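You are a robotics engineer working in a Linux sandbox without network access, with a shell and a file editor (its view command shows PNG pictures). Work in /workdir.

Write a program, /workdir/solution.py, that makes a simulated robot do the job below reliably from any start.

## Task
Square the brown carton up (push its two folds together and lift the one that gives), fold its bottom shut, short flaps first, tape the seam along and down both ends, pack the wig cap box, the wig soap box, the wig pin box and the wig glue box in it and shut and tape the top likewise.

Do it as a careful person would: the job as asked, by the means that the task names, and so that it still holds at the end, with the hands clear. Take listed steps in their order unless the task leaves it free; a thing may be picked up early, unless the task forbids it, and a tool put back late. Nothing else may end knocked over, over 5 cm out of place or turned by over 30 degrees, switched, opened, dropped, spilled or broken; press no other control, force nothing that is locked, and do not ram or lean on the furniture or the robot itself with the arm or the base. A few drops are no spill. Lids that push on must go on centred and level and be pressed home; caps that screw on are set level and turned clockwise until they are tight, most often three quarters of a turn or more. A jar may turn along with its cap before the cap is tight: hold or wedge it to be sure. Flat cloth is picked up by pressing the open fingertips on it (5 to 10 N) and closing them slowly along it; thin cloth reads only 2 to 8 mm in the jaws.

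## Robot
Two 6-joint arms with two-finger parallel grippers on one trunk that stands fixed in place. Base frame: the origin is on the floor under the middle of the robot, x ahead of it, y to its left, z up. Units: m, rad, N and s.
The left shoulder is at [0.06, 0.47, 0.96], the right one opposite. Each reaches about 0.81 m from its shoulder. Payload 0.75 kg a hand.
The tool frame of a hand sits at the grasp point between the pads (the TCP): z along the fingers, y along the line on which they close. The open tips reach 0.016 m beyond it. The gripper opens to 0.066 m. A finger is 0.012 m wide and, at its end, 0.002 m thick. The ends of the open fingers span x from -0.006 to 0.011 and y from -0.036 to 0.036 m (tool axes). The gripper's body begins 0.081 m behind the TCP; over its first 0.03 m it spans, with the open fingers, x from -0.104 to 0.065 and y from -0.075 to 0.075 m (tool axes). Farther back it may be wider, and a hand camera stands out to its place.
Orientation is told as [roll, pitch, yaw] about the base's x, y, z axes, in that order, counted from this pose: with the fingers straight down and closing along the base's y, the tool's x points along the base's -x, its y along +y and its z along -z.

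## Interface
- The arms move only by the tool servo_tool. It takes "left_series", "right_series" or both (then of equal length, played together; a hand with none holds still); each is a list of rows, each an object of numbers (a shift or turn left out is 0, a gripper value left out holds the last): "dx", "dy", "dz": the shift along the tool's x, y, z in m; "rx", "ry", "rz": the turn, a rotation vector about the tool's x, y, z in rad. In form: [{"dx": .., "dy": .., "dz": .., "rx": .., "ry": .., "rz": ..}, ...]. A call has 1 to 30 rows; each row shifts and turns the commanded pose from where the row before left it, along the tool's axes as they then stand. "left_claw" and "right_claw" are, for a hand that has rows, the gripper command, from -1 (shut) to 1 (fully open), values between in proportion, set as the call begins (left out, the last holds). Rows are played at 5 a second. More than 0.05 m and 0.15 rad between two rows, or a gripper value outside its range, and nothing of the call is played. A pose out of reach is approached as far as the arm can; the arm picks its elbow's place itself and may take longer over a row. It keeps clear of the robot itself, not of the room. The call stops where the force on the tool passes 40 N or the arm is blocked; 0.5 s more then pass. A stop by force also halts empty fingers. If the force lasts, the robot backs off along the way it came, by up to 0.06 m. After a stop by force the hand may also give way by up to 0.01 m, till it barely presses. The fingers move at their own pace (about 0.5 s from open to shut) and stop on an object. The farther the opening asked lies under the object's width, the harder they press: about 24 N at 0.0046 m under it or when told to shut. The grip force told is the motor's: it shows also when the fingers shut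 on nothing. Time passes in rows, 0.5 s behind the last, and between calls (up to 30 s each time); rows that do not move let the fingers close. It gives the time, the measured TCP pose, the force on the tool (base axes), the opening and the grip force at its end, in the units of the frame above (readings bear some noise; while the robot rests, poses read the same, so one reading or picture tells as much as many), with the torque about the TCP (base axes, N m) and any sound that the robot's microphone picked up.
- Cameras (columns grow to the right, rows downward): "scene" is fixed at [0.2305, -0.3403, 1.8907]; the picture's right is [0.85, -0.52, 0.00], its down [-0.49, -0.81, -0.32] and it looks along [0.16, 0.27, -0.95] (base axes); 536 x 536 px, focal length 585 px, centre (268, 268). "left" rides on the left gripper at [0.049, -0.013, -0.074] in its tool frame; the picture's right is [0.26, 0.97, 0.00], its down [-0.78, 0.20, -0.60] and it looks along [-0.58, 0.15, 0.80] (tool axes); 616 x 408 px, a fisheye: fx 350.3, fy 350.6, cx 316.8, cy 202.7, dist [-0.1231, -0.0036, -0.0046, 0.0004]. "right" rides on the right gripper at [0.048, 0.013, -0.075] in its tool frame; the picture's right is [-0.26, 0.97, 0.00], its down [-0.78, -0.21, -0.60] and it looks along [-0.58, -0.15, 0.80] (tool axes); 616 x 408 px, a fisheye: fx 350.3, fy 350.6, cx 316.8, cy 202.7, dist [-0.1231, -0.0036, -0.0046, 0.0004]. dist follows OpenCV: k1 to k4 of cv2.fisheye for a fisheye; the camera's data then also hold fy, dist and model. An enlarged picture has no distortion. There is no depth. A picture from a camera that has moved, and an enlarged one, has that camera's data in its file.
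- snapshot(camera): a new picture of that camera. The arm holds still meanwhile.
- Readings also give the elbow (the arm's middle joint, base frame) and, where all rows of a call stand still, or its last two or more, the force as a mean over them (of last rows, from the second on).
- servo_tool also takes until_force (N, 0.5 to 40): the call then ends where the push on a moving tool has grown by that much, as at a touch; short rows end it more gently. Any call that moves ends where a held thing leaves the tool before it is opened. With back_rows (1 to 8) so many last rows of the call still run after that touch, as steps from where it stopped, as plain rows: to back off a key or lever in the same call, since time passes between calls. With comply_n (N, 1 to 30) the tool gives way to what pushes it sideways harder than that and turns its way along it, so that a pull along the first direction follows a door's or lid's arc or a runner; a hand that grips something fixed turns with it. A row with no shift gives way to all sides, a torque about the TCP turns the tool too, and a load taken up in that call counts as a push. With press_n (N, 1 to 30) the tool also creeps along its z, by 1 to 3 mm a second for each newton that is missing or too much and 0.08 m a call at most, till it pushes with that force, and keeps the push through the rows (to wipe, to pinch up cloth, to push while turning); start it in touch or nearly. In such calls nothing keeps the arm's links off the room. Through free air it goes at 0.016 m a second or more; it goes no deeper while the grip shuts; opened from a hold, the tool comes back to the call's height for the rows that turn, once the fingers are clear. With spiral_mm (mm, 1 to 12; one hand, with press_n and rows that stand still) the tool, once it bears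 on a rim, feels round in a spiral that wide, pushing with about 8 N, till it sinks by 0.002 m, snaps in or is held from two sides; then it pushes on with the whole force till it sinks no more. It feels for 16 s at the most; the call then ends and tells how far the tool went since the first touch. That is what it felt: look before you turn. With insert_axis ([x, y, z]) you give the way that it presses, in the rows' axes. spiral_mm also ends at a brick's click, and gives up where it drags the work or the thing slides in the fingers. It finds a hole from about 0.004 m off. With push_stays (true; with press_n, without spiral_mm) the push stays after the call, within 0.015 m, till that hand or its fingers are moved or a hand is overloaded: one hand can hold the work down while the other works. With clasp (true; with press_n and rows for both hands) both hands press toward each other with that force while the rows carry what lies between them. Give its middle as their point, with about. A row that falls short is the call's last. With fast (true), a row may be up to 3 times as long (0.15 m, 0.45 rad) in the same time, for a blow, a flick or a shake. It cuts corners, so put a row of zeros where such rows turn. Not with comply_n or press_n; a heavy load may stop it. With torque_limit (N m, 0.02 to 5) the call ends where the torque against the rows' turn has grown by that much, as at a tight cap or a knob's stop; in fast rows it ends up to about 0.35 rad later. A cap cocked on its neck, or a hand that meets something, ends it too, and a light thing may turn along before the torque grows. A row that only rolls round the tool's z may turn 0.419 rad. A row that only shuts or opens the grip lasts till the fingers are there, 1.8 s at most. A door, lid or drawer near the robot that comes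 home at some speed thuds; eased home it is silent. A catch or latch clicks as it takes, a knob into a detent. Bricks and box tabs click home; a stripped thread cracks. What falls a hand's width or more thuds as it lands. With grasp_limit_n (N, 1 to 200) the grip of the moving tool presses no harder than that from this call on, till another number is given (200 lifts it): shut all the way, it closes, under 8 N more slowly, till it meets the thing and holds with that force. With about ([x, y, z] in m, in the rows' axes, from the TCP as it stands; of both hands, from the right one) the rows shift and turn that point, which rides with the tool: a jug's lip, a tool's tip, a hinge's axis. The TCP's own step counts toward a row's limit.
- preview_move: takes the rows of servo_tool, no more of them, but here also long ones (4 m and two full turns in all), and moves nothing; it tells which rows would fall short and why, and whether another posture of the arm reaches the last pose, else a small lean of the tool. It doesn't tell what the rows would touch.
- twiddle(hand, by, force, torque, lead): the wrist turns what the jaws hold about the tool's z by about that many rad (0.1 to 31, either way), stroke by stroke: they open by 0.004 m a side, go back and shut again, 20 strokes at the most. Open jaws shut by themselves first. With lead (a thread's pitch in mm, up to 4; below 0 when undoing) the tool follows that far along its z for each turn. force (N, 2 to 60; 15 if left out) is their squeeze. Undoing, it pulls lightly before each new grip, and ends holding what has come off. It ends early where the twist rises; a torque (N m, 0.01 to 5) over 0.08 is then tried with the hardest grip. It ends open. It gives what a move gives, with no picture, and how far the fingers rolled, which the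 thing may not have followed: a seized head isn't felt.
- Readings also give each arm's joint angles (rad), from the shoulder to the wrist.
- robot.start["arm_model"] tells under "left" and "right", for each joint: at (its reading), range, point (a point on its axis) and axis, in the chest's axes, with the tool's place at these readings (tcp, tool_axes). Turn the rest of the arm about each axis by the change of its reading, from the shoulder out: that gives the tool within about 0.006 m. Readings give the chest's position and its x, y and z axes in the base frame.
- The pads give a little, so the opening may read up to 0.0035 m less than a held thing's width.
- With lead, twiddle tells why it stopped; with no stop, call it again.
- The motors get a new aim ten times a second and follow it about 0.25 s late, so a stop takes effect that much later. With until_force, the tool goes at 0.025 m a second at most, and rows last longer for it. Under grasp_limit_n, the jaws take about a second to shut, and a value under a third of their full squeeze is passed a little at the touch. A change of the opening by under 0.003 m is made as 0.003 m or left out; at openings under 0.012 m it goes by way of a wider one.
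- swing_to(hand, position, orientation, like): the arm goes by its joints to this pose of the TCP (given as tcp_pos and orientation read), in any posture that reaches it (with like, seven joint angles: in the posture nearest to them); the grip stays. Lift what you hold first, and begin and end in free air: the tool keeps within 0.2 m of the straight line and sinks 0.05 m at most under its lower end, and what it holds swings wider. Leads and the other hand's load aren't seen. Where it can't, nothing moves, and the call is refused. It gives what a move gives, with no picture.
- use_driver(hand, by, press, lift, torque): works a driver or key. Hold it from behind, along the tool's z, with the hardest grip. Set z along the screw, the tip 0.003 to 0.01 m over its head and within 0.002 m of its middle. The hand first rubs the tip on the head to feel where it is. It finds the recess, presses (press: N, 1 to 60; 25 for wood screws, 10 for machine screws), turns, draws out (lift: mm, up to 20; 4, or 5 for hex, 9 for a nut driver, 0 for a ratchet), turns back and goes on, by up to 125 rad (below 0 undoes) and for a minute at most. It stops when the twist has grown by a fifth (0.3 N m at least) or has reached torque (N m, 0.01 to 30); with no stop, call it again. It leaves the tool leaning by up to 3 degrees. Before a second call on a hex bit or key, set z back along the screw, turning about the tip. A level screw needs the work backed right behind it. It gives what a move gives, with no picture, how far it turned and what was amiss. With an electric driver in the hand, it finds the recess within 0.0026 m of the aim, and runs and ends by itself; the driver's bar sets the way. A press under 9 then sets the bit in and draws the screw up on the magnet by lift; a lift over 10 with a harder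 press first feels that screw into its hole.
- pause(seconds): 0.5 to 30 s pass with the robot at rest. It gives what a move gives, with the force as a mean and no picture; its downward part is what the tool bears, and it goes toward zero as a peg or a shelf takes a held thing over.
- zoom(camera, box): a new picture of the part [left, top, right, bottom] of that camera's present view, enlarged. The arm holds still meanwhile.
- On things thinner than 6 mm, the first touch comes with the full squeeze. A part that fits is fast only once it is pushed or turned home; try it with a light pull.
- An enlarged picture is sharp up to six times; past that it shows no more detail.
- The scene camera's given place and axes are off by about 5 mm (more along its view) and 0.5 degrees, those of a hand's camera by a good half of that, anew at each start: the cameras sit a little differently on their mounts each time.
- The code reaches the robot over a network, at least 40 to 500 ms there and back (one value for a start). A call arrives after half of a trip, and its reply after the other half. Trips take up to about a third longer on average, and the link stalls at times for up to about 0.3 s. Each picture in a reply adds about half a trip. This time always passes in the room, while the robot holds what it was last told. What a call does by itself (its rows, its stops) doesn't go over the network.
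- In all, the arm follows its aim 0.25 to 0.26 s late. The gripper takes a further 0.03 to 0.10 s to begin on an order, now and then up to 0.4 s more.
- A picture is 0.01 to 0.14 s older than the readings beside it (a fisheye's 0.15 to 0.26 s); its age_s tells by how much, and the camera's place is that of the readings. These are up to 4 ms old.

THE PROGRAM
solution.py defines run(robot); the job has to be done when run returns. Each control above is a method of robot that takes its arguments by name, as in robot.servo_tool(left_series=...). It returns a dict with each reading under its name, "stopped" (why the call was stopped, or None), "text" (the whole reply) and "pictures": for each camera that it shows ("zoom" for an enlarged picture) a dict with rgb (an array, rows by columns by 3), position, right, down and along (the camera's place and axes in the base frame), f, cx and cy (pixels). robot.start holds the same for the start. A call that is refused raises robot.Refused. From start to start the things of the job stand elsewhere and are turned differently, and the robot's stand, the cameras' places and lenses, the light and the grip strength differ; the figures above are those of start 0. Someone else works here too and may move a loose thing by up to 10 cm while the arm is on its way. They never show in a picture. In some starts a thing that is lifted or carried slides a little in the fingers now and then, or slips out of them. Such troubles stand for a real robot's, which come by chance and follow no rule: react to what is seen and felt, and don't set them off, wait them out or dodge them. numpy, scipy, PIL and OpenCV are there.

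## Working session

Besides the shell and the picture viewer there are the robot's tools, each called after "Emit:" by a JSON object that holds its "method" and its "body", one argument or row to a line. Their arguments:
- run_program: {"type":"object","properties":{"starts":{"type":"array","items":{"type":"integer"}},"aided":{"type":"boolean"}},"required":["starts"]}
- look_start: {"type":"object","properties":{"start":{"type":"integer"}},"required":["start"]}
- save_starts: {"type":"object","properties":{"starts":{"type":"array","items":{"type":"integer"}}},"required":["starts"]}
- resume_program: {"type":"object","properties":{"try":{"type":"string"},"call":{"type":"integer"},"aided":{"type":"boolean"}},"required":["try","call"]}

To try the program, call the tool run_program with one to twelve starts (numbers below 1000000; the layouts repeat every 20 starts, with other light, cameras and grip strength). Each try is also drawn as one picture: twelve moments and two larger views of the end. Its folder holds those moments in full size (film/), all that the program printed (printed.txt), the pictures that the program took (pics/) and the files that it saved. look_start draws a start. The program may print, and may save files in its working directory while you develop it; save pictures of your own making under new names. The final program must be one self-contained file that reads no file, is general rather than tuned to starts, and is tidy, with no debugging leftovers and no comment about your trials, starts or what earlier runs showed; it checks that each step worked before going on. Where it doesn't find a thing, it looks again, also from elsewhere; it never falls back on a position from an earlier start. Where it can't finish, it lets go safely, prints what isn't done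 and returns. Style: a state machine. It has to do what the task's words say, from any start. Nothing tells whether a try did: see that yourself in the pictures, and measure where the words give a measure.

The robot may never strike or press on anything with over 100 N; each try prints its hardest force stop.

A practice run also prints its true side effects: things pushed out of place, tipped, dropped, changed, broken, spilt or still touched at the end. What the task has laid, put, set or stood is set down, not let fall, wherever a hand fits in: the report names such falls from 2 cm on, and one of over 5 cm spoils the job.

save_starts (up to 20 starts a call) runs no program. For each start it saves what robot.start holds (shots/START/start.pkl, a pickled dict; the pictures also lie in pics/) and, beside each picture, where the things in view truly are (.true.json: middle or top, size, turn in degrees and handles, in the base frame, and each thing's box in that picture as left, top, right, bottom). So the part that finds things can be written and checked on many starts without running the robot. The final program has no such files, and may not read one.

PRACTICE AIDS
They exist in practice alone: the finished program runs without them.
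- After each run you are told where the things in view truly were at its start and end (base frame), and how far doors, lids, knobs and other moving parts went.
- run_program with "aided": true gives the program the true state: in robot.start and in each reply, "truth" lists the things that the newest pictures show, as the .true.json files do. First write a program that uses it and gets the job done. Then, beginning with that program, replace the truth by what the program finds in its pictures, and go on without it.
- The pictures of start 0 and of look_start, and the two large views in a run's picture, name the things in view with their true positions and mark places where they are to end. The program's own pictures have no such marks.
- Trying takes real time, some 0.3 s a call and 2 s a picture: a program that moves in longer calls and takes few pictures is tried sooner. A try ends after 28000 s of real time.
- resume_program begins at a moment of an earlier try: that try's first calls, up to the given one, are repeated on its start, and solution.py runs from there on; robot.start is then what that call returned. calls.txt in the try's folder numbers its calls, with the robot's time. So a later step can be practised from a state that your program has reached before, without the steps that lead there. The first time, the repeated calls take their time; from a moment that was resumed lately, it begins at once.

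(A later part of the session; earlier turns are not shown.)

```bash
cd /workdir && cat src/a_base.py src/b_arms.py
```

```text
from collections import Counter

import cv2
import numpy as np
from scipy.optimize import least_squares, minimize
from scipy.spatial.transform import Rotation

X, Y, Z = np.eye(3)
HANDS = ("left", "right")
SIDE = {"left": 1.0, "right": -1.0}
DOWN = np.diag([-1.0, 1.0, -1.0])
SIGNS = np.array([(i, j, k) for i in (-1, 1) for j in (-1, 1) for k in (-1, 1)])
rad = np.radians


# ---------------------------------------------------------------- geometry

def unit(v):
    v = np.asarray(v, float)
    return v / (np.linalg.norm(v, axis=-1, keepdims=True) + 1e-12)


def rot(axis, angle=1.0):
    return cv2.Rodrigues(np.asarray(axis, float) * angle)[0]


def rotvec(R):
    return Rotation.from_matrix(R).as_rotvec()


def pose(p=(0, 0, 0), R=None):
    T = np.eye(4)
    T[:3, 3] = p
    if R is not None:
        T[:3, :3] = R
    return T


def inv(T):
    return pose(-T[:3, :3].T @ T[:3, 3], T[:3, :3].T)


def apply(T, points):
    return np.asarray(points, float) @ T[:3, :3].T + T[:3, 3]


def shifted(T, d):
    return pose(T[:3, 3] + d, T[:3, :3])


def aim(along, closing):
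    """Tool axes with the fingers along one direction, closing as nearly as can be along another."""
    z = unit(along)
    y = unit(closing - z * (z @ closing))
    return np.column_stack([np.cross(y, z), y, z])


def blend(A, B, t):
    turn = rotvec(A[:3, :3].T @ B[:3, :3])
    return pose(A[:3, 3] * (1 - t) + B[:3, 3] * t, A[:3, :3] @ rot(turn, t))


def gap(A, B):
    return np.linalg.norm(A[:3, 3] - B[:3, 3]), np.linalg.norm(rotvec(A[:3, :3].T @ B[:3, :3]))


def wrap(a, period=2 * np.pi):
    return (a + period / 2) % period - period / 2


# ---------------------------------------------------------------- arm kinematics

UPPER, ELBOW_SET, FOREARM, HAND = 0.3, 0.06, 0.3, 0.2
Q_LOW = np.array([-3.05, -1.81, 0.04, -3.05, -1.83, -3.05])
Q_HIGH = np.array([3.05, 1.22, 3.10, 3.05, 2.19, 3.05])
STRETCHED = 0.5


def shoulder(hand):
    return np.array([0.06, 0.47 * SIDE[hand], 0.96])


def forward(hand, q):
    """Tool pose for six joint angles, all counted as on the right arm."""
    base = rot(Z, q[0])
    fore = base @ rot(Y, q[1] + q[2])
    R = fore @ rot(Z, q[3]) @ rot(Y, q[4]) @ rot(Z, q[5])
    elbow = shoulder(hand) + base @ rot(Y, q[1]) @ [ELBOW_SET, 0, UPPER]
    return pose(elbow + FOREARM * fore[:, 2] + HAND * R[:, 2], R)


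def inverse(hand, T, near):
    """Joint angles for a tool pose, in the wrist posture nearest to the given angles."""
    w = T[:3, 3] - HAND * T[:3, 2] - shoulder(hand)
    upper, bend = np.hypot(UPPER, ELBOW_SET), np.arctan2(ELBOW_SET, UPPER)
    elbow = np.arccos(np.clip((w @ w - upper ** 2 - FOREARM ** 2) / (2 * upper * FOREARM), -1, 1))
    lean = np.arctan2(np.hypot(w[0], w[1]), w[2])
    lean -= np.arctan2(FOREARM * np.sin(elbow), upper + FOREARM * np.cos(elbow))
    arm = [np.arctan2(w[1], w[0]), lean - bend, elbow + bend]
    M = (rot(Z, arm[0]) @ rot(Y, arm[1] + arm[2])).T @ T[:3, :3]
    options = []
    for s in (1, -1):
        wrist = [np.arctan2(s * M[1, 2], s * M[0, 2]), s * np.arccos(np.clip(M[2, 2], -1, 1)),
                 np.arctan2(s * M[2, 1], -s * M[2, 0])]
        q = np.array(arm + wrist)
        options.append(near + wrap(q - near))
    return min(options, key=lambda q: np.abs(q - near).sum())


def follow(hand, q, path):
    """The postures that an arm goes through along a path, beginning with the given one."""
    joints = [q]
    for T in path:
        joints.append(inverse(hand, T, joints[-1]))
    return np.array(joints)


def room(q):
    """How far a posture keeps from the ends of the joints and from a stretched elbow."""
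    return min((q - Q_LOW).min(), (Q_HIGH - q).min(), q[2] - STRETCHED)


def read_pose(reply, hand):
    R = Rotation.from_euler("xyz", reply[hand + "_orientation"]).as_matrix() @ DOWN
    return pose(reply[hand + "_tcp_pos"], R)


def read_joints(reply, hand):
    s = -SIDE[hand]
    return np.array(reply[hand + "_joint angles"])[[0, 1, 3, 4, 5, 6]] * [s, 1, 1, s, 1, s]


def rows_for(start, path):
    rows = []
    for T in path:
        step = inv(start) @ T
        values = np.r_[step[:3, 3], rotvec(step[:3, :3])]
        rows.append(dict(zip(("dx", "dy", "dz", "rx", "ry", "rz"), map(float, values))))
        start = T
    return rows


# ---------------------------------------------------------------- motion

STIFFNESS = np.array([140.0, 110.0, 380.0, 60.0, 120.0, 20.0])
JAW = 0.066
TIP = 0.016
TABLE = 0.74


class Trouble(Exception):
    """A step did not work out."""


def yielding(hand, q, T):
    """How far each joint sags under the arm's weight, and how far its friction holds it back."""
    base, top = rot(Z, q[0]), shoulder(hand)
    out = base[:, 0]
    elbow = top + base @ rot(Y, q[1]) @ [ELBOW_SET, 0, UPPER]
    wrist, palm = T[:3, 3] - HAND * T[:3, 2], T[:3, 3] - 0.1 * T[:3, 2]
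    fore = base @ rot(Y, q[1] + q[2])
    droop = np.cross(T[:3, 2], -Z)
    at_shoulder = ((palm - top) + 0.8 * (wrist - top) + 0.9 * (elbow - top)) @ out
    at_elbow = ((palm - elbow) + 0.6 * (wrist - elbow)) @ out
    sag = [0, 1 + 22.5 * at_shoulder, 14 * at_elbow, 6.5 * droop @ fore[:, 2], 4 * droop @ (fore @ rot(Z, q[3]))[:, 1], 0]
    friction = [3, 6.4 + 14.5 * abs(at_shoulder), 4.6 + 7 * abs(at_elbow), 4.5, 4, 3]
    return np.array(sag) / 1000, np.array(friction) / 1000


def torques(hand, q, T, force):
    """The joint torques with which the tool exerts a force."""
    base, top, tip = rot(Z, q[0]), shoulder(hand), T[:3, 3]
    elbow = top + base @ rot(Y, q[1]) @ [ELBOW_SET, 0, UPPER]
    wrist, fore = tip - HAND * T[:3, 2], base @ rot(Y, q[1] + q[2])
    axes = [Z, base[:, 1], base[:, 1], fore[:, 2], (fore @ rot(Z, q[3]))[:, 1], T[:3, 2]]
    return np.array([a @ np.cross(tip - p, force) for a, p in zip(axes, [top, top, elbow, wrist, wrist, wrist])])


class Arm:
    """What was commanded of one arm and where it is; errors holds its joints' offsets and those of its camera's mount."""

    def __init__(self, hand):
        self.hand = hand
        self.errors = np.zeros(12)
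        self.lead = np.zeros(6)
        self.trim = np.zeros(6)
        self.push = np.zeros(3)
        self.sent = self.goal = self.q = None

    def read(self, reply):
        self.motors = inverse(self.hand, read_pose(reply, self.hand), read_joints(reply, self.hand))
        self.joints = self.motors + self.errors[:6]
        self.at = forward(self.hand, self.joints)
        self.width = reply[self.hand + "_grip_width"]
        self.force = np.array(reply[self.hand + "_contact_force"])

    def motors_for(self, q):
        """The angles to ask of the motors so that the joints come to rest at q."""
        return q - self.errors[:6] - yielding(self.hand, q, forward(self.hand, q))[0]

    def command_for(self, T):
        """The pose to ask for so that the arm, held back by its friction, comes to T."""
        q = inverse(self.hand, T, self.q)
        self.friction = yielding(self.hand, q, T)[1]
        self.lead = np.clip(self.lead + 5.0 * (q - self.q), -self.friction, self.friction)
        self.trim *= np.exp(-np.abs(q - self.q).max() / 0.3)
        self.q, self.goal = q, T
        give = torques(self.hand, q, T, self.push) / STIFFNESS
        return forward(self.hand, self.motors_for(q) + give + self.lead + self.trim)

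    def restart(self, sent):
        """Go on from where the arm is, given what it was last commanded."""
        self.sent, self.goal, self.q = sent, self.at, self.joints
        self.lead, self.trim, self.push = np.zeros(6), np.zeros(6), np.zeros(3)

    def yield_to(self, T):
        """Take the pose at which the arm has been stopped for its goal."""
        self.goal, self.q, self.lead = T, inverse(self.hand, T, self.q), np.zeros(6)

    def miss(self):
        return self.at[:3, 3] - self.goal[:3, 3]


class Body:
    """Both arms, moved along paths that are given in the base frame."""

    def __init__(self, robot):
        self.robot = robot
        self.arms = {hand: Arm(hand) for hand in HANDS}
        self.take(robot.start)

    def __getitem__(self, hand):
        return self.arms[hand]

    def take(self, reply):
        self.reply = reply
        for arm in self.arms.values():
            arm.read(reply)
        return reply

    def correct(self, errors):
        """Reckon with these errors of the arms from now on."""
        for hand, arm in self.arms.items():
            arm.errors = errors[hand]
            arm.read(self.reply)
            arm.restart(arm.sent)

    def swing(self, hand, T, like=None):
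        """Go by the joints to a pose; afterwards the commanded pose is known exactly."""
        arm = self[hand]
        q = arm.motors_for(inverse(hand, T, arm.joints if like is None else like))
        sent = forward(hand, q)
        s = -SIDE[hand]
        angles = Rotation.from_matrix(sent[:3, :3] @ DOWN).as_euler("xyz")
        self.take(self.robot.swing_to(hand=hand, position=sent[:3, 3].tolist(), orientation=angles.tolist(),
                                      like=np.insert(q * [s, 1, 1, s, 1, s], 2, 0.0).tolist()))
        arm.restart(sent)
        self.halt_if_stopped([hand])

    def halt_if_stopped(self, hands):
        if self.reply["stopped"]:
            for hand in hands:
                self[hand].restart(forward(hand, self[hand].motors_for(self[hand].joints)))
            raise Trouble("a move was stopped: %s" % self.reply["stopped"])

    def play(self, commands, claws, **options):
        """Send commanded poses as rows, with more rows put in where a step is too long for one."""
        legs = {hand: list(zip([self[hand].sent] + path, path)) for hand, path in commands.items()}
        parts = [int(max(max(d / 0.045, a / 0.14) for d, a in (gap(*leg) for leg in step))) + 1 for step in zip(*legs.values())]
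        commands = {hand: [blend(A, B, (k + 1) / n) for (A, B), n in zip(legs[hand], parts) for k in range(n)] for hand in legs}
        count = sum(parts)
        for first in range(0, count, 30):
            call = dict(options)
            for hand, path in commands.items():
                arm, part = self[hand], path[first:first + 30]
                call[hand + "_series"] = rows_for(arm.sent, part)
                arm.sent = part[-1]
                if hand in claws:
                    call[hand + "_claw"] = float(np.clip(2 * claws[hand] / JAW - 1, -1, 1))
            self.take(self.robot.servo_tool(**call))
            self.halt_if_stopped(commands)

    def move(self, speed=0.12, claws=None, push=None, rows=1, **paths):
        """Run hands through equally many poses, in step with each other.

        push gives the force that a hand is to exert: one for the end of its path, or one for each pose.
        """
        paths = {h: [self[h].goal] + (p if isinstance(p, list) else [p]) for h, p in paths.items()}
        legs = len(next(iter(paths.values()))) - 1
        cost = [max(max(d / (0.2 * speed), a / min(0.1, speed)) for d, a in (gap(p[i], p[i + 1]) for p in paths.values()))
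                for i in range(legs)]
        marks = np.r_[0, np.cumsum(np.array(cost) + 1e-6)]
        for slower in (1, 2, 4):
            shares = np.linspace(0, 1, slower * max(int(np.ceil(marks[-1])), rows) + 1)[1:]
            places = np.interp(shares * marks[-1], marks, np.arange(legs + 1))
            steps = np.minimum(places.astype(int), legs - 1)
            tracks = {h: [blend(p[i], p[i + 1], at - i) for i, at in zip(steps, places)] for h, p in paths.items()}
            joints = np.array([follow(hand, self[hand].q, track) for hand, track in tracks.items()])
            jump = np.abs(np.diff(joints, axis=1)).max()
            if jump < 0.3:
                break
        if jump > 0.45 or min(room(q) for q in joints[:, 1:].reshape(-1, 6)) < 0:
            raise Trouble("an arm can't go through its path")
        commands = {}
        for hand, track in tracks.items():
            arm = self[hand]
            forces = np.vstack([arm.push, (push or {}).get(hand, arm.push)])
            commands[hand] = []
            for at, T in zip(places if len(forces) > 2 else shares, track):
                arm.push = np.array([np.interp(at, np.arange(len(forces)), f) for f in forces.T])
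                commands[hand].append(arm.command_for(T))
        self.play(commands, claws or {})

    def settle(self, *hands, within=0.0015, tries=3):
        """Work off what the free hands still lack of their goals."""
        for _ in range(tries):
            commands = {}
            for hand in hands:
                arm = self[hand]
                if np.linalg.norm(arm.miss()) > within:
                    lack = arm.q - arm.joints
                    turned = (lack * arm.lead < 0) & (np.abs(lack) > 0.002)
                    arm.trim += np.clip(lack, -0.03, 0.03) * np.where(turned, 0.5, 1.0)
                    arm.lead = np.where(turned, np.sign(lack) * arm.friction * 0.8, arm.lead)
                    commands[hand] = [arm.command_for(arm.goal)] * 2
            if not commands:
                return
            self.play(commands, {})

    def land(self, **pushes):
        """Let hands that hover just over something sink onto it under a push alone, and take where they are for their goals."""
        self.move(push=pushes, rows=4, **{hand: self[hand].goal for hand in pushes})
        for hand in pushes:
            arm = self[hand]
            arm.yield_to(shifted(arm.goal, apply(arm.at, TIP * Z) - apply(arm.goal, TIP * Z)))

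    def grip(self, rows=4, limit=None, **widths):
        options = {} if limit is None else {"grasp_limit_n": limit}
        self.play({hand: [self[hand].sent] * rows for hand in widths}, widths, **options)

    def ease(self, *hands):
        """Stop pushing, and take the hands' present poses for their goals."""
        for hand in hands:
            self[hand].yield_to(self[hand].at)
            self[hand].push = max(self[hand].push[2], 0) * Z
        self.play({hand: [self[hand].command_for(self[hand].goal)] * 2 for hand in hands}, {})
```

```bash
cd /workdir && cat src/c_carton.py src/d_plan.py src/m_hands.py
```

```text
# ---------------------------------------------------------------- the carton

LENGTH, WIDTH, HEIGHT, FLAP, CARD = 0.22, 0.15, 0.101, 0.076, 0.0035
WALLS = ("front", "left", "back", "right")
ENDS = {"lower": -1.0, "upper": 1.0}
FLAPS = [(wall, end) for end in ENDS for wall in WALLS]


class Carton:
    """Pose and shape. Its x runs along the seams to the left, its y from front to back wall, its z along the tube."""

    def __init__(self, T, corner=np.pi / 2, flaps=(0,) * 8):
        self.T, self.corner, self.flaps = T, corner, np.array(flaps, float)

    def at(self, T):
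        return Carton(T, self.corner, self.flaps)

    def heading(self):
        return np.arctan2(self.T[1, 0], self.T[0, 0])

    def stands(self):
        return self.T[2, 2] > 0.9

    def shut(self):
        """Whether the long flaps at the upper end lie flat."""
        return self.flaps[[4, 6]].min() > rad(84)

    def floored(self):
        """Whether the lower end is the closed one."""
        return self.flaps[0] > 1

    def folded(self, walls, angle):
        """The same carton with the upper flaps of some walls at another angle."""
        flaps = self.flaps.copy()
        flaps[[FLAPS.index((wall, "upper")) for wall in walls]] = angle
        return Carton(self.T, self.corner, flaps)

    def flipped(self):
        """The same carton, told with its two ends swapped."""
        return Carton(self.T @ np.diag([1.0, -1, -1, 1]), np.pi - self.corner, self.flaps[[6, 5, 4, 7, 2, 1, 0, 3]])

    def facing(self, heading):
        """The same carton, told with its x within a quarter turn of a heading."""
        if self.T[:3, 0] @ rot(Z, heading)[:, 0] > 0:
            return self
        return Carton(self.T @ np.diag([-1.0, -1, 1, 1]), self.corner, self.flaps[[2, 3, 0, 1, 6, 7, 4, 5]])

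    def panels(self):
        """By name: a frame at the middle (x along the hinge, z out of the carton) and the half sizes."""
        slant = np.array([-np.cos(self.corner), np.sin(self.corner), 0])
        found = {}
        for wall, along, middle, size, half in (("front", X, -slant * WIDTH / 2, LENGTH, HEIGHT / 2),
                                                ("left", slant, X * LENGTH / 2, WIDTH, HEIGHT / 2 - CARD),
                                                ("back", -X, slant * WIDTH / 2, LENGTH, HEIGHT / 2),
                                                ("right", -slant, -X * LENGTH / 2, WIDTH, HEIGHT / 2 - CARD)):
            out = np.array([along[1], -along[0], 0])
            middle = middle + out * CARD / 2
            found[wall] = self.T @ pose(middle, np.array([along, Z, out]).T), np.array([size / 2, half, CARD / 2])
            for end, s in ENDS.items():
                angle = self.flaps[FLAPS.index((wall, end))]
                reach = s * Z * np.cos(angle) - out * np.sin(angle)
                axes = np.array([s * along, reach, out * np.cos(angle) + s * Z * np.sin(angle)]).T
                found[wall, end] = (self.T @ pose(middle + s * half * Z + reach * FLAP / 2, axes),
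                                    np.array([size / 2 - 0.001, FLAP / 2, CARD / 2]))
        return found

    def blocks(self, but=()):
        return [panel for name, panel in self.panels().items() if name not in but]

    def corners(self):
        return np.concatenate([apply(T, SIGNS * half) for T, half in self.blocks()])

    def on_table(self, R, place, lift=0.0):
        """The same carton turned to these axes, its middle over a place and its lowest edge on the table."""
        low = self.at(pose(R=R)).corners()[:, 2].min()
        return self.at(pose([place[0], place[1], TABLE + lift - low], R))

    def on_flap(self, wall, r, off=0.0):
        """A point on the outside of an upper flap, this far from the middle of its hinge."""
        return apply(self.panels()[wall, "upper"][0], [0, r - FLAP / 2, CARD / 2 + off])




# ---------------------------------------------------------------- keeping clear

def hand_balls(hand, width):
    """The hand as balls (x, y, z, radius) in its tool frame; the fingertips come first."""
    balls = []
    for back in (3, 11, 20, 30, 42, 55, 68, 80):
        radius, half = min(2.5 + 0.1 * back, 9), min(5.3 + 0.27 * back, 27)
        across = 500 * width + min(1 + 0.44 * back, 27) - radius
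        balls += [(x * (half - radius), s * across, back, radius) for s in (-1, 1) for x in (-1, 1)]
    balls += [(x, y, 102, 13) for x in (-8, 8) for y in np.linspace(-63, 63, 8)]
    balls += [(52, -13 * SIDE[hand], 95, 16), (34, -13 * SIDE[hand], 108, 12), (-42, 0, 140, 15)]
    balls += [(x, y, back, 16) for x in (-70, -90) for y in (-10, 10) for back in (133, 146)]
    balls += [(0, 0, back, 32) for back in (132, 160, 188, 216)]
    return np.array(balls) * [0.001, 0.001, -0.001, 0.001] + [0, 0, TIP, 0]


FINGERTIPS = 16


def arm_balls(hand, q, T, shape):
    """Centres and radii of hand and forearm for a row of postures."""
    lean = q[:, 1] + q[:, 2]
    fore = np.stack([np.cos(q[:, 0]) * np.sin(lean), np.sin(q[:, 0]) * np.sin(lean), np.cos(lean)], -1)
    wrist = T[:, :3, 3] - HAND * T[:, :3, 2]
    links = wrist[:, None] - fore[:, None] * np.linspace(0.04, FOREARM, 6)[:, None]
    centres = np.einsum("nij,bj->nbi", T[:, :3, :3], shape[:, :3]) + T[:, None, :3, 3]
    return np.concatenate([centres, links], 1), np.r_[shape[:, 3], np.full(6, 0.035)]


def distances(points, blocks):
    """How far each point lies from the nearest of some blocks, given as (frame, half sizes)."""
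    if not blocks:
        return np.full(points.shape[:-1], np.inf)
    frames, halves = np.array([b[0] for b in blocks]), np.array([b[1] for b in blocks])
    axes = frames[:, :3, :3].transpose(1, 0, 2).reshape(3, -1)
    origins = np.einsum("mi,mij->mj", frames[:, :3, 3], frames[:, :3, :3])
    beyond = np.abs((points @ axes).reshape(*points.shape[:-1], -1, 3) - origins) - halves
    return (np.linalg.norm(np.maximum(beyond, 0), axis=-1) + np.minimum(beyond.max(-1), 0)).min(-1)


def block(low, high):
    low, high = np.array(low, float), np.array(high, float)
    return pose((low + high) / 2), (high - low) / 2


TRUNK = [block((-0.4, -0.7, 0.3), (0.16, 0.7, 0.89))]
TABLE_TOP = block((-1, -2, 0), (2, 2, TABLE))


def postures(hand, T):
    """Joint angles for a row of poses: with the wrist bent one way, and bent the other."""
    w = T[:, :3, 3] - HAND * T[:, :3, 2] - shoulder(hand)
    upper, bend = np.hypot(UPPER, ELBOW_SET), np.arctan2(ELBOW_SET, UPPER)
    cosine = ((w * w).sum(1) - upper ** 2 - FOREARM ** 2) / (2 * upper * FOREARM)
    elbow = np.arccos(np.clip(cosine, -1, 1))
    lean = np.arctan2(np.hypot(w[:, 0], w[:, 1]), w[:, 2])
    lean -= np.arctan2(FOREARM * np.sin(elbow), upper + FOREARM * np.cos(elbow))
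    arm = [np.arctan2(w[:, 1], w[:, 0]), lean - bend, elbow + bend - np.maximum(cosine - 1, 0)]
    fore = Rotation.from_euler("ZY", np.column_stack([arm[0], lean + elbow])).as_matrix()
    M = fore.transpose(0, 2, 1) @ T[:, :3, :3]
    return [np.column_stack(arm + [np.arctan2(s * M[:, 1, 2], s * M[:, 0, 2]), s * np.arccos(np.clip(M[:, 2, 2], -1, 1)),
                                   np.arctan2(s * M[:, 2, 1], -s * M[:, 2, 0])]) for s in (1, -1)]


def strain(q):
    """A cost for a row of postures; from 100 on they can't be gone through."""
    ends = np.minimum(q - Q_LOW, Q_HIGH - q).min()
    elbow, wrist = q[:, 2].min() - STRETCHED, np.abs(q[:, 4]).min()
    jump = np.abs(np.diff(q, axis=0)).max() if len(q) > 1 else 0
    lack = max(0.08 - ends, 0.04 - elbow, 0.15 - wrist, jump - 1.2)
    return (100 + 100 * lack if lack > 0 else 0) + sum(
        weight * max(0, 1 - value / ample) ** 2 for weight, value, ample in ((4, ends, 0.5), (6, elbow, 0.6), (5, wrist, 0.6)))


def dense(path, step=0.02, turn=0.15):
    """A path with poses filled in, and for each of them the number of the nearest given pose."""
    poses, numbers = [path[0]], [0]
    for i, (A, B) in enumerate(zip(path, path[1:])):
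        far, angle = gap(A, B)
        count = int(max(far / step, angle / turn)) + 1
        poses += [blend(A, B, (k + 1) / count) for k in range(count)]
        numbers += [i + round((k + 1) / count) for k in range(count)]
    return np.array(poses), np.array(numbers)


def arm_blocks(hand, q, width):
    """An arm as blocks, for the other one to keep clear of."""
    T = forward(hand, q)
    parts = [((0, 0, 17), (11, 500 * width + 10, 18)), ((0, 0, 62), (26, 500 * width + 26, 27)), ((0, 0, 102), (21, 76, 13)),
             ((45, -13 * SIDE[hand], 100), (22, 16, 20)), ((-68, 0, 139), (38, 26, 22)), ((0, 0, 180), (32, 32, 68))]
    blocks = [(T @ pose(np.array(at) * [0.001, 0.001, -0.001] + TIP * Z), np.array(half) / 1000) for at, half in parts]
    fore = rot(Z, q[0]) @ rot(Y, q[1] + q[2])
    return blocks + [(pose(T[:3, 3] - HAND * T[:3, 2] - fore[:, 2] * FOREARM / 2, fore), np.array([0.035, 0.035, 0.18]))]


def gaps(hand, q, T, shape, blocks, skip=0):
    """The least gap between the arm and the blocks in each of some postures."""
    centres, radii = arm_balls(hand, q, T, shape)
    return (distances(centres[:, skip:], blocks) - radii[skip:]).min(1)


def tight(room_left, ample):
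    return 8 * max(0, 1 - room_left / ample) ** 2


class Way:
    """A path for one hand, with the joint angles that go with it and its cost."""

    def __init__(self, hand, key, path, q, cost):
        self.hand, self.key, self.path, self.q, self.cost = hand, key, path, q, cost
        self.gap = self.graze = np.inf


def choose(hand, options, shape, fixed, scenes=None, near=None, ample=0.02):
    """The best of some paths, given as (key, cost, poses).

    scenes gives, for a key, two lists of blocks for each pose: those to keep clear of, and those that the fingertips work on.
    """
    ways = []
    for key, cost, path in options:
        for q in postures(hand, np.array(path)):
            away = 0 if near is None else 0.2 * np.abs(q[0] - near)[3:].sum()
            ways.append(Way(hand, key, path, q, cost + strain(q) + away))
    ways.sort(key=lambda way: way.cost)
    best = None
    for way in ways:
        if best is not None and way.cost >= best.cost:
            break
        T, bare = np.array(way.path), way.cost
        way.gap = min(gaps(hand, way.q, T, shape, fixed).min(), gaps(hand, way.q, T, shape, [TABLE_TOP], 2 * FINGERTIPS).min())
        way.cost = bare + tight(way.gap, ample)
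        for i, (avoided, touched) in list(enumerate(scenes(way.key) if scenes else []))[::-1]:
            if best is not None and way.cost >= best.cost:
                break
            way.gap = min(way.gap, gaps(hand, way.q[i:i + 1], T[i:i + 1], shape, avoided)[0])
            way.graze = min(way.graze, gaps(hand, way.q[i:i + 1], T[i:i + 1], shape, touched, FINGERTIPS)[0])
            way.cost = bare + tight(way.gap, ample) + tight(way.graze + 0.004, 0.012) / 2
        if best is None or way.cost < best.cost:
            best = way
    return best


def detours(hand, start, goal, shape, blocks):
    """Ways from one posture to another: straight away, a swing by the joints, and straight in; the best first."""
    def straight(q, rise, inward):
        T = forward(hand, q)
        back = unit((shoulder(hand) - T[:3, 3]) * [1, 1, 0])
        if rise + inward == 0:
            return 0, q
        poses = dense([T, shifted(T, rise * Z + inward * back)])[0]
        Q = follow(hand, q, poses[1:])
        clear = gaps(hand, Q, poses, shape, blocks)
        stuck = min(room(p) for p in Q[1:]) < 0.02 or np.abs(np.diff(Q, axis=0)).max() > 0.4
        return 0.6 + 4 * (rise + inward) + 100 * stuck + 3 * tight(clear[1:].min() + 0.002 - min(clear[0], 0), min(max(clear[0], 0.004), 0.02)), Q[-1]

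    def swung(*through):
        cost = 0
        for a, b in zip(through, through[1:]):
            Q = np.linspace(a, b, int(np.abs(b - a).max() / 0.08) + 2)
            T = np.array([forward(hand, q) for q in Q])
            chord = np.linspace(T[0, :3, 3], T[-1, :3, 3], len(T))
            strays = np.linalg.norm(T[:, :3, 3] - chord, axis=1).max() > 0.18 or T[:, 2, 3].min() < chord[:, 2].min() - 0.04
            cost += 0.5 + 50 * strays + 3 * tight(gaps(hand, Q, T, shape, blocks).min(), 0.045)
        return cost

    steps = ((0, 0), (0.04, 0), (0.08, 0.03), (0.14, 0.08), (0.2, 0.12), (0.03, 0.08), (0.08, 0.16), (0.3, 0.15))
    outs, ins = ([straight(q, *step) for step in steps] for q in (start, goal))
    found = []
    for cost, a, b in sorted(((c + d, a, b) for c, a in outs for d, b in ins), key=lambda way: way[0]):
        if found and cost + 0.5 > min(way[0] for way in found) + 0.5:
            break
        found.append((cost + swung(a, b), [a, b]))
        if found[-1][0] > cost + 2:
            middle = np.r_[0.6 * (a[0] + b[0]) / 2, -0.5, 1.7, (a[3:] + b[3:]) / 2]
            found.append((cost + swung(a, middle, b), [a, middle, b]))
    return sorted(found, key=lambda way: way[0])




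# ---------------------------------------------------------------- the work place

TRAYS = ("order tray", "gun tray")
GUN_PARTS = (((37, 9, 0), 0, (54, 23, 29)), ((37, 9, 0), 45, (54, 23, 29)), ((37, 9, 0), 90, (54, 23, 29)), ((37, 9, 0), 135, (54, 23, 29)),
             ((-80, -17.5, 0), 0, (74, 11, 17)), ((115, -40, 0), 0, (39, 23, 29)))
NO_LOAD = np.zeros((0, 4))


def parts(name, T, half):
    if name != GUN:
        return [(T, half)]
    return [(T @ pose(np.array(at) / 1000, rot(Z, rad(turn))), np.array(size) / 1000) for at, turn, size in GUN_PARTS]


def tip_pose(tip, R, edge=0.0):
    """The tool pose that puts the middle of the fingertips, or an edge of them, at a point."""
    return pose(tip - R @ [edge, 0, TIP], R)


def other(hand):
    return HANDS[hand == "left"]


class Bench:
    """The robot with what it knows of the things round it; maybe lists other ways in which the carton may now be."""

    def __init__(self, robot):
        self.robot, self.body = robot, Body(robot)
        self.things, self.carton, self.maybe, self.fumbled = {}, None, [], set()
        self.loads = {hand: NO_LOAD for hand in HANDS}

    def shape(self, hand, width=None):
        return np.r_[hand_balls(hand, self.body[hand].width if width is None else width), self.loads[hand]]

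    def fixed(self, but=()):
        """The trunk and the known things, as blocks."""
        return TRUNK + [part for name, thing in self.things.items() if name not in but for part in parts(name, *thing)]

    def arm(self, hand):
        """An arm with what it holds, as blocks."""
        arm = self.body[hand]
        return arm_blocks(hand, arm.joints, arm.width) + [(arm.at @ pose(ball[:3]), np.full(3, 0.85 * ball[3])) for ball in self.loads[hand]]

    def holds(self, hand):
        return len(self.loads[hand]) > 0

    def obstacles(self, hand):
        return self.fixed() + self.arm(other(hand)) + (self.carton.blocks() if self.carton else [])

    def free_place(self, place, heading):
        """The place nearest to a wanted one, to its left or right, where the standing carton keeps off the trays."""
        rim = np.array([(x * (LENGTH / 2 + CARD), y * (WIDTH / 2 + CARD), 0) for x in np.linspace(-1, 1, 21) for y in np.linspace(-1, 1, 15)])
        trays = [self.things[name] for name in TRAYS]
        for aside in sorted(np.arange(-0.1, 0.16, 0.004), key=abs):
            if distances(rim @ rot(Z, heading).T + [place[0], place[1] + aside, TABLE + 0.005], trays).min() > 0.012:
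                return np.array([place[0], place[1] + aside])
        raise Trouble("there is no room for the carton between the trays")

    def travel(self, hand, q, width=None):
        """Bring a hand to a posture, round all that is known to be in the way."""
        arm = self.body[hand]
        shape = self.shape(hand, max(arm.width, width or 0))
        claws = {} if width is None else {hand: width}
        start = arm.q
        if np.abs(q - start).max() < 0.06:
            return self.body.move(0.15, claws, **{hand: forward(hand, q)})
        for cost, through in detours(hand, start, q, shape, self.obstacles(hand) + [TABLE_TOP])[:3]:
            self.note("travel", hand, round(cost, 1), len(through))
            if cost > 30:
                break
            try:
                if through[0] is not start:
                    self.body.move(0.2, **{hand: forward(hand, through[0])})
                for posture in through[1:]:
                    self.body.swing(hand, forward(hand, posture), posture)
            except self.robot.Refused:
                self.note("refused")
                start = arm.q
                continue
            if through[-1] is not q or claws:
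                self.body.move(0.15, claws, **{hand: forward(hand, q)})
            return
        raise Trouble("the %s hand finds no free way" % hand)

    def enter(self, way, width=None):
        """Bring a hand to the beginning of a way."""
        self.note(way.hand, way.key, "cost %.1f gap %.0f graze %.0f" % (way.cost, way.gap * 1000, way.graze * 1000), way.q[0].round(2), way.q[-1].round(2))
        if way.cost > 100:
            raise Trouble("the %s hand can't get at its work" % way.hand)
        self.travel(way.hand, way.q[0], width)

    def draw_back(self, hand):
        """Draw a hand out of what it is at: back along its fingers, or as nearly so as the arm can."""
        arm = self.body[hand]
        back = -arm.goal[:3, 2]
        for way in (0.05 * back + 0.02 * Z, 0.06 * Z, 0.04 * unit(shoulder(hand) - arm.goal[:3, 3]) + 0.03 * Z):
            poses = dense([arm.goal, shifted(arm.goal, way)])[0]
            joints = follow(hand, arm.q, poses[1:])
            if min(room(q) for q in joints[1:]) > 0.02 and gaps(hand, joints, poses, self.shape(hand), TRUNK).min() > 0.01:
                return self.body.move(0.08, **{hand: poses[-1]})
```

```bash
cd /workdir && cat src/n_square.py src/p_flaps.py
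```

```text
# ---------------------------------------------------------------- squaring the carton up

LYING = np.column_stack([Y, Z, X])
BUCKLING = ((24, 0.0015), (26, 0.003), (26, 0.0))
CORNERS = (2, 8, 20, 30, 45, 60, 75, 90, 101, 112, 122, 129, 131)
PUSHES = (24, 24, 13, 10, 7, 6, 5, 4, 4, 4, 4, 4, 5)
TILTS = {"left": (2, 8, 20, 24, 18, 12, 9, 9, 11, 22, 32, 39, 41), "right": (0, 0, 0, 0, 2, 4, 6, 9, 11, 22, 32, 39, 41)}
EASING = ((120, 32), (108, 20), (96, 8), (88, 0))
LEAVING = ((0.02, 0.01), (0.03, 0.06))
SQUARED_Y, EDGE, BESIDE, PINNING = 0.06, 0.0055, 0.011, 8


class Squarer(Surveyor):

    def flat_shift(self):
        """How far to drag the flat carton, so that it is within easy reach and leaves both hands room."""
        k = self.carton
        left_hand = apply(k.T, [(y, 0.055, -0.031) for y in np.arange(0.281, 0, -0.035)])
        right_side = apply(k.T, [(-0.185, 0, -0.127), (-0.185, 0, 0.127)] + [(y, 0, 0) for y in np.arange(-0.205, 0, 0.05)])

        def cost(shift):
            camera, *knuckles = distances(left_hand + shift, parts(GUN, *self.things[GUN])) - 0.016
            return (tight(camera, 0.03) / 3 + tight(min(knuckles), 0.025)
                    + tight(distances(right_side + shift, [self.things["order tray"]]).min(), 0.018)
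                    + (max(abs(k.T[0, 3] + shift[0] - 0.412) - 0.008, 0) / 0.012) ** 2 + (shift[1] / 0.06) ** 2)

        best = min(grid(0.18, 0.005) * [1, 0.6, 0], key=cost)
        return best * (cost(0 * best) > cost(best) + 1.5)

    def drag_flat(self):
        """Press the flat carton down with open fingertips, ahead of its middle, and pull it along the table."""
        k, shift = self.carton, self.flat_shift()
        top = np.r_[(k.T[:3, 3] + 0.075 * unit(shift))[:2], TABLE + 0.017]
        ways = []
        for hand in HANDS:
            out, options = unit((top - shoulder(hand)) * [1, 1, 0]), []
            for lean in (0, 6, 12):
                at = tip_pose(top, aim(out * np.sin(rad(lean)) - Z * np.cos(rad(lean)), np.cross(Z, out)))
                options.append((lean, (lean / 8) ** 2, [shifted(at, d) for d in (0.03 * Z, 0 * Z, shift - 0.005 * Z, shift + 0.03 * Z)]))
            ways.append(choose(hand, options, hand_balls(hand, 0.045), self.fixed(), None, self.body[hand].joints))
        way = min(ways, key=lambda way: way.cost)
        hand = way.hand
        self.enter(way, 0.045)
        self.body.move(0.06, **{hand: way.path[1]})
        self.body.land(**{hand: -9 * Z})
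        self.body.move(0.03, push={hand: [-7 * Z, 3 * unit(shift) - 7 * Z]}, **{hand: [shifted(self.body[hand].goal, s * shift) for s in (0.1, 1)]})
        self.body.move(0.08, push={hand: 0 * Z}, **{hand: way.path[3]})
        self.carton = k.at(shifted(k.T, shift))

    def square(self, attempt):
        """Push the two folds together, lift one, bend the carton well past square and let it spring back.

        The right arm can't lift while it pushes hard far from its shoulder; there the left fold is lifted first.
        """
        k = self.carton
        across = unit(k.T[:3, 0] * [1, 1, 0])
        foot = np.r_[k.panels()["front"][0][:2, 3], TABLE] - across * LENGTH / 2
        begun = np.degrees(k.corner) if k.corner > rad(12) else 0
        far = np.linalg.norm((foot - WIDTH * across - shoulder("right"))[:2]) > 0.53
        stages = [(begun, 0, np.interp(begun, CORNERS, PUSHES))]
        stages += [s for s in zip(CORNERS, TILTS["left" if far else "right"], PUSHES) if s[0] > 1.2 * begun]
        free = distances(foot + np.outer((-0.127, 0, 0.127), np.cross(across, Z)), [self.things["order tray"]]).min() - 0.012
        slide = 0 if begun else np.clip(foot[1] + LENGTH / 2 - min(SQUARED_Y, self.things[GUN][0][1, 3] - 0.3), 0, max(free, 0))
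        found = {hand: np.zeros(3) for hand in HANDS}

        def fold(hand, corner, tilt, key, off=0.0, up=0.0):
            """The pose that puts the edge of the shut fingertips on a fold's hinge."""
            (lean, flip, more), rise = key, max(corner, 2) - tilt
            if hand == "left":
                reach = LENGTH * np.array([np.cos(rad(tilt)), np.sin(rad(tilt))])
                steep, lean = np.interp(corner, (25, 90), (71, 42 + more)), lean - np.interp(corner, (25, 90), (0, 10))
            else:
                steep = np.interp(corner, (15, 35, 90, 160), (60 + more, 54, 52, 35))
                reach = -WIDTH * np.cos(rad(rise)), max(WIDTH * np.sin(rad(rise)), 2 * EDGE * np.cos(rad(steep)) - CARD)
            tip = foot + found[hand] + (reach[0] + SIDE[hand] * off - np.interp(rise, (20, 80), (0, slide))) * across + (reach[1] + CARD + up) * Z
            fingers = -SIDE[hand] * across * np.cos(rad(steep)) - Z * np.sin(rad(steep))
            return tip_pose(tip, rot(across, -rad(lean)) @ aim(fingers, flip * SIDE[hand] * np.cross(across, Z)), -EDGE * flip)

        def shaped(corner, tilt):
            state = Carton(pose(R=rot(np.cross(across, Z), rad(tilt)) @ aim(np.cross(across, Z), Z)), rad(max(corner, 2)))
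            left = apply(state.panels()["front"][0], [LENGTH / 2, 0, -CARD / 2])
            return state.at(shifted(state.T, apply(fold("left", corner, tilt, (0, 1, 0)), [-EDGE, 0, TIP]) - left)).blocks()

        def lying(corner, share):
            middle = foot + (LENGTH / 2 - share * slide - WIDTH / 2 * np.cos(rad(corner))) * across
            return Carton(k.T, rad(corner)).on_table(aim(np.cross(across, Z), Z), middle)

        ways, course = {}, [s[:2] for s in stages] + list(EASING)
        scene = [([], [])] * 2 + [([], shaped(*s)) for s in course]
        for hand, leans in (("left", (15, 25, 35)), ("right", (0, 10, 20, 30))):
            keys = [(lean, flip, more) for lean in leans for flip in (1, -1) for more in (0, 8)]
            options = [(key, ((key[0] - leans[0]) / 20) ** 2 + 0.5 * (key[1] < 0) + key[2] / 10,
                        [fold(hand, begun, 0, key, BESIDE, up) for up in (0.04, 0)] + [fold(hand, *s, key) for s in course]
                        + [fold(hand, 88, 0, key, *step) for step in LEAVING]) for key in keys]
            ways[hand] = choose(hand, options, hand_balls(hand, 0), self.fixed(but=TRAYS), lambda key: scene, self.body[hand].joints)
        for way in ways.values():
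            self.enter(way, 0.0)

        def both(corner, tilt, off=0.0, up=0.0):
            return {hand: fold(hand, corner, tilt, way.key, off, up) for hand, way in ways.items()}

        def diagonal(poses):
            left, right = (apply(poses[hand], [-EDGE * ways[hand].key[1], 0, TIP]) for hand in HANDS)
            return left - right

        def span():
            return np.linalg.norm(diagonal({hand: self.body[hand].at for hand in HANDS}))

        def run(speed, states):
            poses = [both(corner, tilt) for corner, tilt, _ in states]
            pinned = [None if corner > 25 else "right" if tilt else "left" for corner, tilt, _ in states]
            push = {hand: [-SIDE[hand] * state[2] * unit(diagonal(p)) - PINNING * Z * (hand == low) for state, p, low in zip(states, poses, pinned)]
                    for hand in HANDS}
            self.body.move(speed, push=push, rows=3, **{hand: [p[hand] for p in poses] for hand in HANDS})

        def over_table(hand, T):
            return apply(T, [EDGE * ways[hand].key[1], 0, TIP])[2] - TABLE

        def buckle(force, higher):
            """With the left tip pinned on the table, push the flat carton against it and lift a fold."""
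            found["right"][2] += higher
            self.body.move(0.05, push={"right": 0 * Z}, **both(0, 0))
            self.body.settle("right", within=0.001)
            found["right"] += (found["left"] - found["right"]) @ across * across
            self.body.move(0.02, right=both(0, 0, -0.005)["right"])
            found["right"] += (self.body["right"].miss() @ across + 0.005) * across
            self.body["right"].yield_to(both(0, 0)["right"])
            run(0.03, [(0, 0, force)])
            flat = span()
            self.check("pressed")
            if abs(flat - LENGTH - WIDTH) > 0.014 or self.body["left"].miss()[2] > 0.002:
                raise Trouble("the fingertips don't bear on the folds")
            run(0.02, [(corner, tilt, force) for corner, tilt, _ in stages[1:3]] + stages[3:4])
            self.note("span", round(flat * 1000, 1), round(span() * 1000, 1), {hand: (1000 * off).round(1) for hand, off in found.items()})
            self.check("opening")
            if not flat - 0.014 < span() < flat - 0.0025:
                raise Trouble("the flat carton doesn't open")

        beside, feeling = both(begun, 0, BESIDE), HANDS[:1 if begun else 2]
        self.body.move(0.05, **{hand: shifted(T, (0.004 - over_table(hand, T)) * Z * (hand in feeling)) for hand, T in beside.items()})
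        self.body.land(**{hand: -PINNING * Z for hand in feeling})
        for hand in feeling:
            T = self.body[hand].goal
            found[hand] = np.r_[(T - beside[hand])[:2, 3], over_table(hand, T)] + SIDE[hand] * BESIDE * across * (not begun)
        self.note("table", {hand: (1000 * off).round(1) for hand, off in found.items()})
        if max(off[2] for off in found.values()) > 0.005:
            raise Trouble("a hand has come down on something")
        self.maybe += [lying(corner, share) for corner, share in ((90, 1), (70, 1), (45, 0.5), (20, 0))]
        if not begun:
            buckle(*BUCKLING[attempt % len(BUCKLING)])
        run(0.045, stages[0 if begun else 4:])
        self.check("opened")
        self.robot.pause(seconds=17)
        self.check("held")
        run(0.06, [(*state, 1) for state in EASING])
        self.body.move(0.08, push={hand: 0 * Z for hand in HANDS}, **{hand: [both(88, 0, *step)[hand] for step in LEAVING] for hand in HANDS})
        self.carton = lying(90, 1)


# ---------------------------------------------------------------- turning the carton up and folding its flaps

SEAM = rad(35)
HANGING = rad(62)


class Folder(Squarer):

    def turn_up(self, place):
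        """Pinch the upper one of the near flaps, swing the lying carton under it and tip it onto its far flaps."""
        k = self.carton
        hinge, foot = np.array([0, (WIDTH + CARD) / 2, -HEIGHT / 2]), np.array([0, -WIDTH / 2 - CARD, HEIGHT / 2 + FLAP])
        turn = wrap(SEAM - k.heading())
        stood = k.on_table(rot(Z, turn) @ k.T[:3, :3] @ rot(X, np.pi / 2), place)

        def rolled(angle, lift, late=1):
            share = np.clip(angle / HANGING, 0, 1) ** late
            R = rot(Z, turn * share) @ k.T[:3, :3] @ rot(X, angle)
            edge = apply(k.T, foot) * (1 - share) + apply(stood.T, foot) * share
            return pose(edge - R @ foot + lift * Z, R)

        def grip(T, bend, slant, flip, along, depth=0.026, aside=0.0, back=0.0):
            R = rot(X, bend) @ rot(Y, -slant) @ aim(Z, flip * Y)
            return T @ tip_pose(hinge + along * X + rot(X, bend) @ [0, aside, depth - FLAP] - back * R[:, 2], R)

        def path(pitch, late, *hold):
            open_at = k.T @ pose(rot(X, pitch) @ [0, 0, FLAP] - FLAP * Z)
            swing = [grip(rolled(s * HANGING, 0.025 * min(3 * s, 1), late), pitch + s * (rad(30) - pitch), *hold) for s in np.linspace(0, 1, 10)]
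            tip = [grip(rolled(rad(a), lift), rad(bend), *hold) for a, bend, lift in ((72, 24, 0.008), (81, 15, 0.002), (90, 5, -0.002))]
            return ([grip(open_at, pitch, *hold, 0.03, 0.016, back) for back in (0.06, 0)] + swing + tip
                    + [grip(stood.T, rad(5), *hold, back=0.06)])

        keys = [(pitch, late, slant, flip, along) for pitch in rad([10, 20, 30, 38]) for late in (1, 4) for slant in rad([-45, -30, -15, 0, 15])
                for flip in (1, -1) for along in (-0.04, -0.02, 0)]
        options = [(key, ((key[0] - rad(15)) / rad(12)) ** 2 + key[1] / 4 + (key[2] / rad(45)) ** 2 + (key[4] / 0.05) ** 2, path(*key)) for key in keys]
        scene = [(k.blocks(but=[("back", "lower")]), [])] * 2
        hand = "right"
        way = choose(hand, options, hand_balls(hand, 0.05), self.fixed(), lambda key: scene, self.body[hand].joints, 0.015)
        self.enter(way, 0.06)
        self.body.move(0.06, **{hand: way.path[1]})
        self.body.move(0.03, {hand: 0.0}, rows=4, **{hand: way.path[2]})
        self.note("pinched", self.body[hand].width)
        self.maybe += [stood.flipped(), k.on_table(rot(Z, turn / 2) @ k.T[:3, :3], place)]
        try:
            if self.body[hand].width < 0.0012:
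                raise Trouble("the fingers have missed the flap")
            self.body.move(0.12, **{hand: way.path[3:-4]})
            self.check("hanging")
            self.body.move(0.08, **{hand: way.path[-4:-1]})
            self.check("down")
        finally:
            self.body.grip(**{hand: 0.03})
        self.body.move(0.08, **{hand: way.path[-1]})
        self.carton = stood.flipped()

    def pair(self, walls, stages, variants, shared):
        """Plan both hands pushing two facing flaps; stages are (flap angle, reach from the hinge, stand-off)."""
        states = [self.carton.folded(walls.values(), angle) for angle, _, _ in stages]
        best = None
        for cost, offset in shared:
            ways = {}
            for hand in ("right", "left"):
                wall = walls[hand]
                tips = [k.on_flap(wall, r, off) + k.T[:3, :3] @ offset for k, (_, r, off) in zip(states, stages)]
                options = [(key, price, [tip_pose(tip, self.carton.T[:3, :3] @ R) for tip, R in zip(tips, axes)])
                           for key, price, axes in variants[hand]]
                mate = [arm_blocks("right", q, 0) for q in ways["right"].q] if ways else [[]] * len(states)
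                mine = [(wall, "upper"), wall]
                near = [(w, "upper") for w in WALLS if states[-1].flaps[4] > 1]
                scene = [(k.blocks(but=mine + near) + blocks, [k.panels()[name] for name in mine]) for k, blocks in zip(states, mate)]
                ways[hand] = choose(hand, options, hand_balls(hand, 0), self.fixed(), lambda key: scene, self.body[hand].joints)
            total = cost + sum(way.cost for way in ways.values())
            if best is None or total < best[0]:
                best = total, ways
        return best[1]

    def press(self, ways, walls, angles, force, seconds):
        """Run both hands along their ways against the flaps, keep them there for a while and come back."""
        for way in ways.values():
            self.enter(way, 0.0)
        self.body.move(0.1, **{hand: way.path[1:3] for hand, way in ways.items()})
        pushes = {hand: [-force * self.carton.folded([wall], a).panels()[wall, "upper"][0][:3, 2] for a in angles[3:]]
                  for hand, wall in walls.items()}
        self.body.move(0.07, push=pushes, **{hand: way.path[3:] for hand, way in ways.items()})
        self.check("pushed")
        if angles[-1] > np.pi / 2:
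            self.body.settle(*HANDS, within=0.004, tries=1)
            self.check("settled")
        self.robot.pause(seconds=seconds)
        self.check("held")
        away = {hand: 0.045 * Z + 0.03 * self.carton.panels()[wall][0][:3, 2] for hand, wall in walls.items()}
        self.body.move(0.12, push={hand: 0 * Z for hand in HANDS},
                       **{hand: way.path[:3:-1] + [shifted(way.path[4], away[hand])] for hand, way in ways.items()})

    def fold_short(self, deepest, seconds):
        """Push both short flaps far past level and keep them there, so that they spring back to about level."""
        angles = rad([-5, -5, 0, 20, 40, 60, 80, 100, 120, 136, deepest])
        stages = [(a, np.interp(a, rad([90, 130]), [0.055, 0.044]), 0.002) for a in angles]
        stages[:2] = [(angles[0], 0.1, 0.028), (angles[0], 0.055, 0.025)]
        variants = {hand: [((first, tilt, flip), ((35 - first) / 15) ** 2,
                            [rot(X, rad(tilt)) @ aim(-Z * np.cos(a) - SIDE[hand] * X * np.sin(a), flip * X)
                             for a in np.interp(angles, rad([0, 90, 130, 160]), rad([first, 0.57 * first, 0.23 * first, -2]))])
                           for first in (35, 20) for tilt in (-36, -28, -20, -10, 0, 10, 20, 28, 36) for flip in (1, -1)] for hand in HANDS}
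        walls = {"left": "left", "right": "right"}
        ways = self.pair(walls, stages, variants, [((s / 0.04) ** 2, s * Y) for s in (-0.04, -0.02, 0, 0.02, 0.04)])
        self.press(ways, walls, angles, 3.0, seconds)
        self.carton = self.carton.folded(walls.values(), rad(92))

    def fold_long(self):
        """Push both long flaps down flat; let go, they stand like a low roof."""
        angles = rad([-10, -10, 0, 15, 30, 45, 60, 75, 90])
        stages = [(a, 0.056, 0.002) for a in angles]
        wide = 0.025 + 0.06 * np.sin(max(0, -self.carton.flaps[[4, 6]].min()))
        stages[:2] = [(angles[0], 0.11, wide + 0.005), (angles[0], 0.056, wide)]
        stages[-1] = (angles[-1], 0.056, -0.001)
        variants = {hand: [((out, along, spin), (along / 60) ** 2,
                            [rot(X, -SIDE[hand] * rad(out + extra)) @ rot(Y, rad(along)) @ DOWN @ rot(Z, rad(spin))
                             for extra in np.interp(angles, rad([0, 90]), [15, 0])])
                           for out in (0, 12, 24, 36) for along in (-40, -20, 0, 20, 40) for spin in (0, 90, 180, 270)] for hand in HANDS}
        walls = {"left": "back", "right": "front"}
        ways = self.pair(walls, stages, variants, [((s / 0.04) ** 2, s * X) for s in (-0.04, 0)])
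        self.press(ways, walls, angles, 3.5, 3)
        self.carton = self.carton.folded(walls.values(), rad(52))
```

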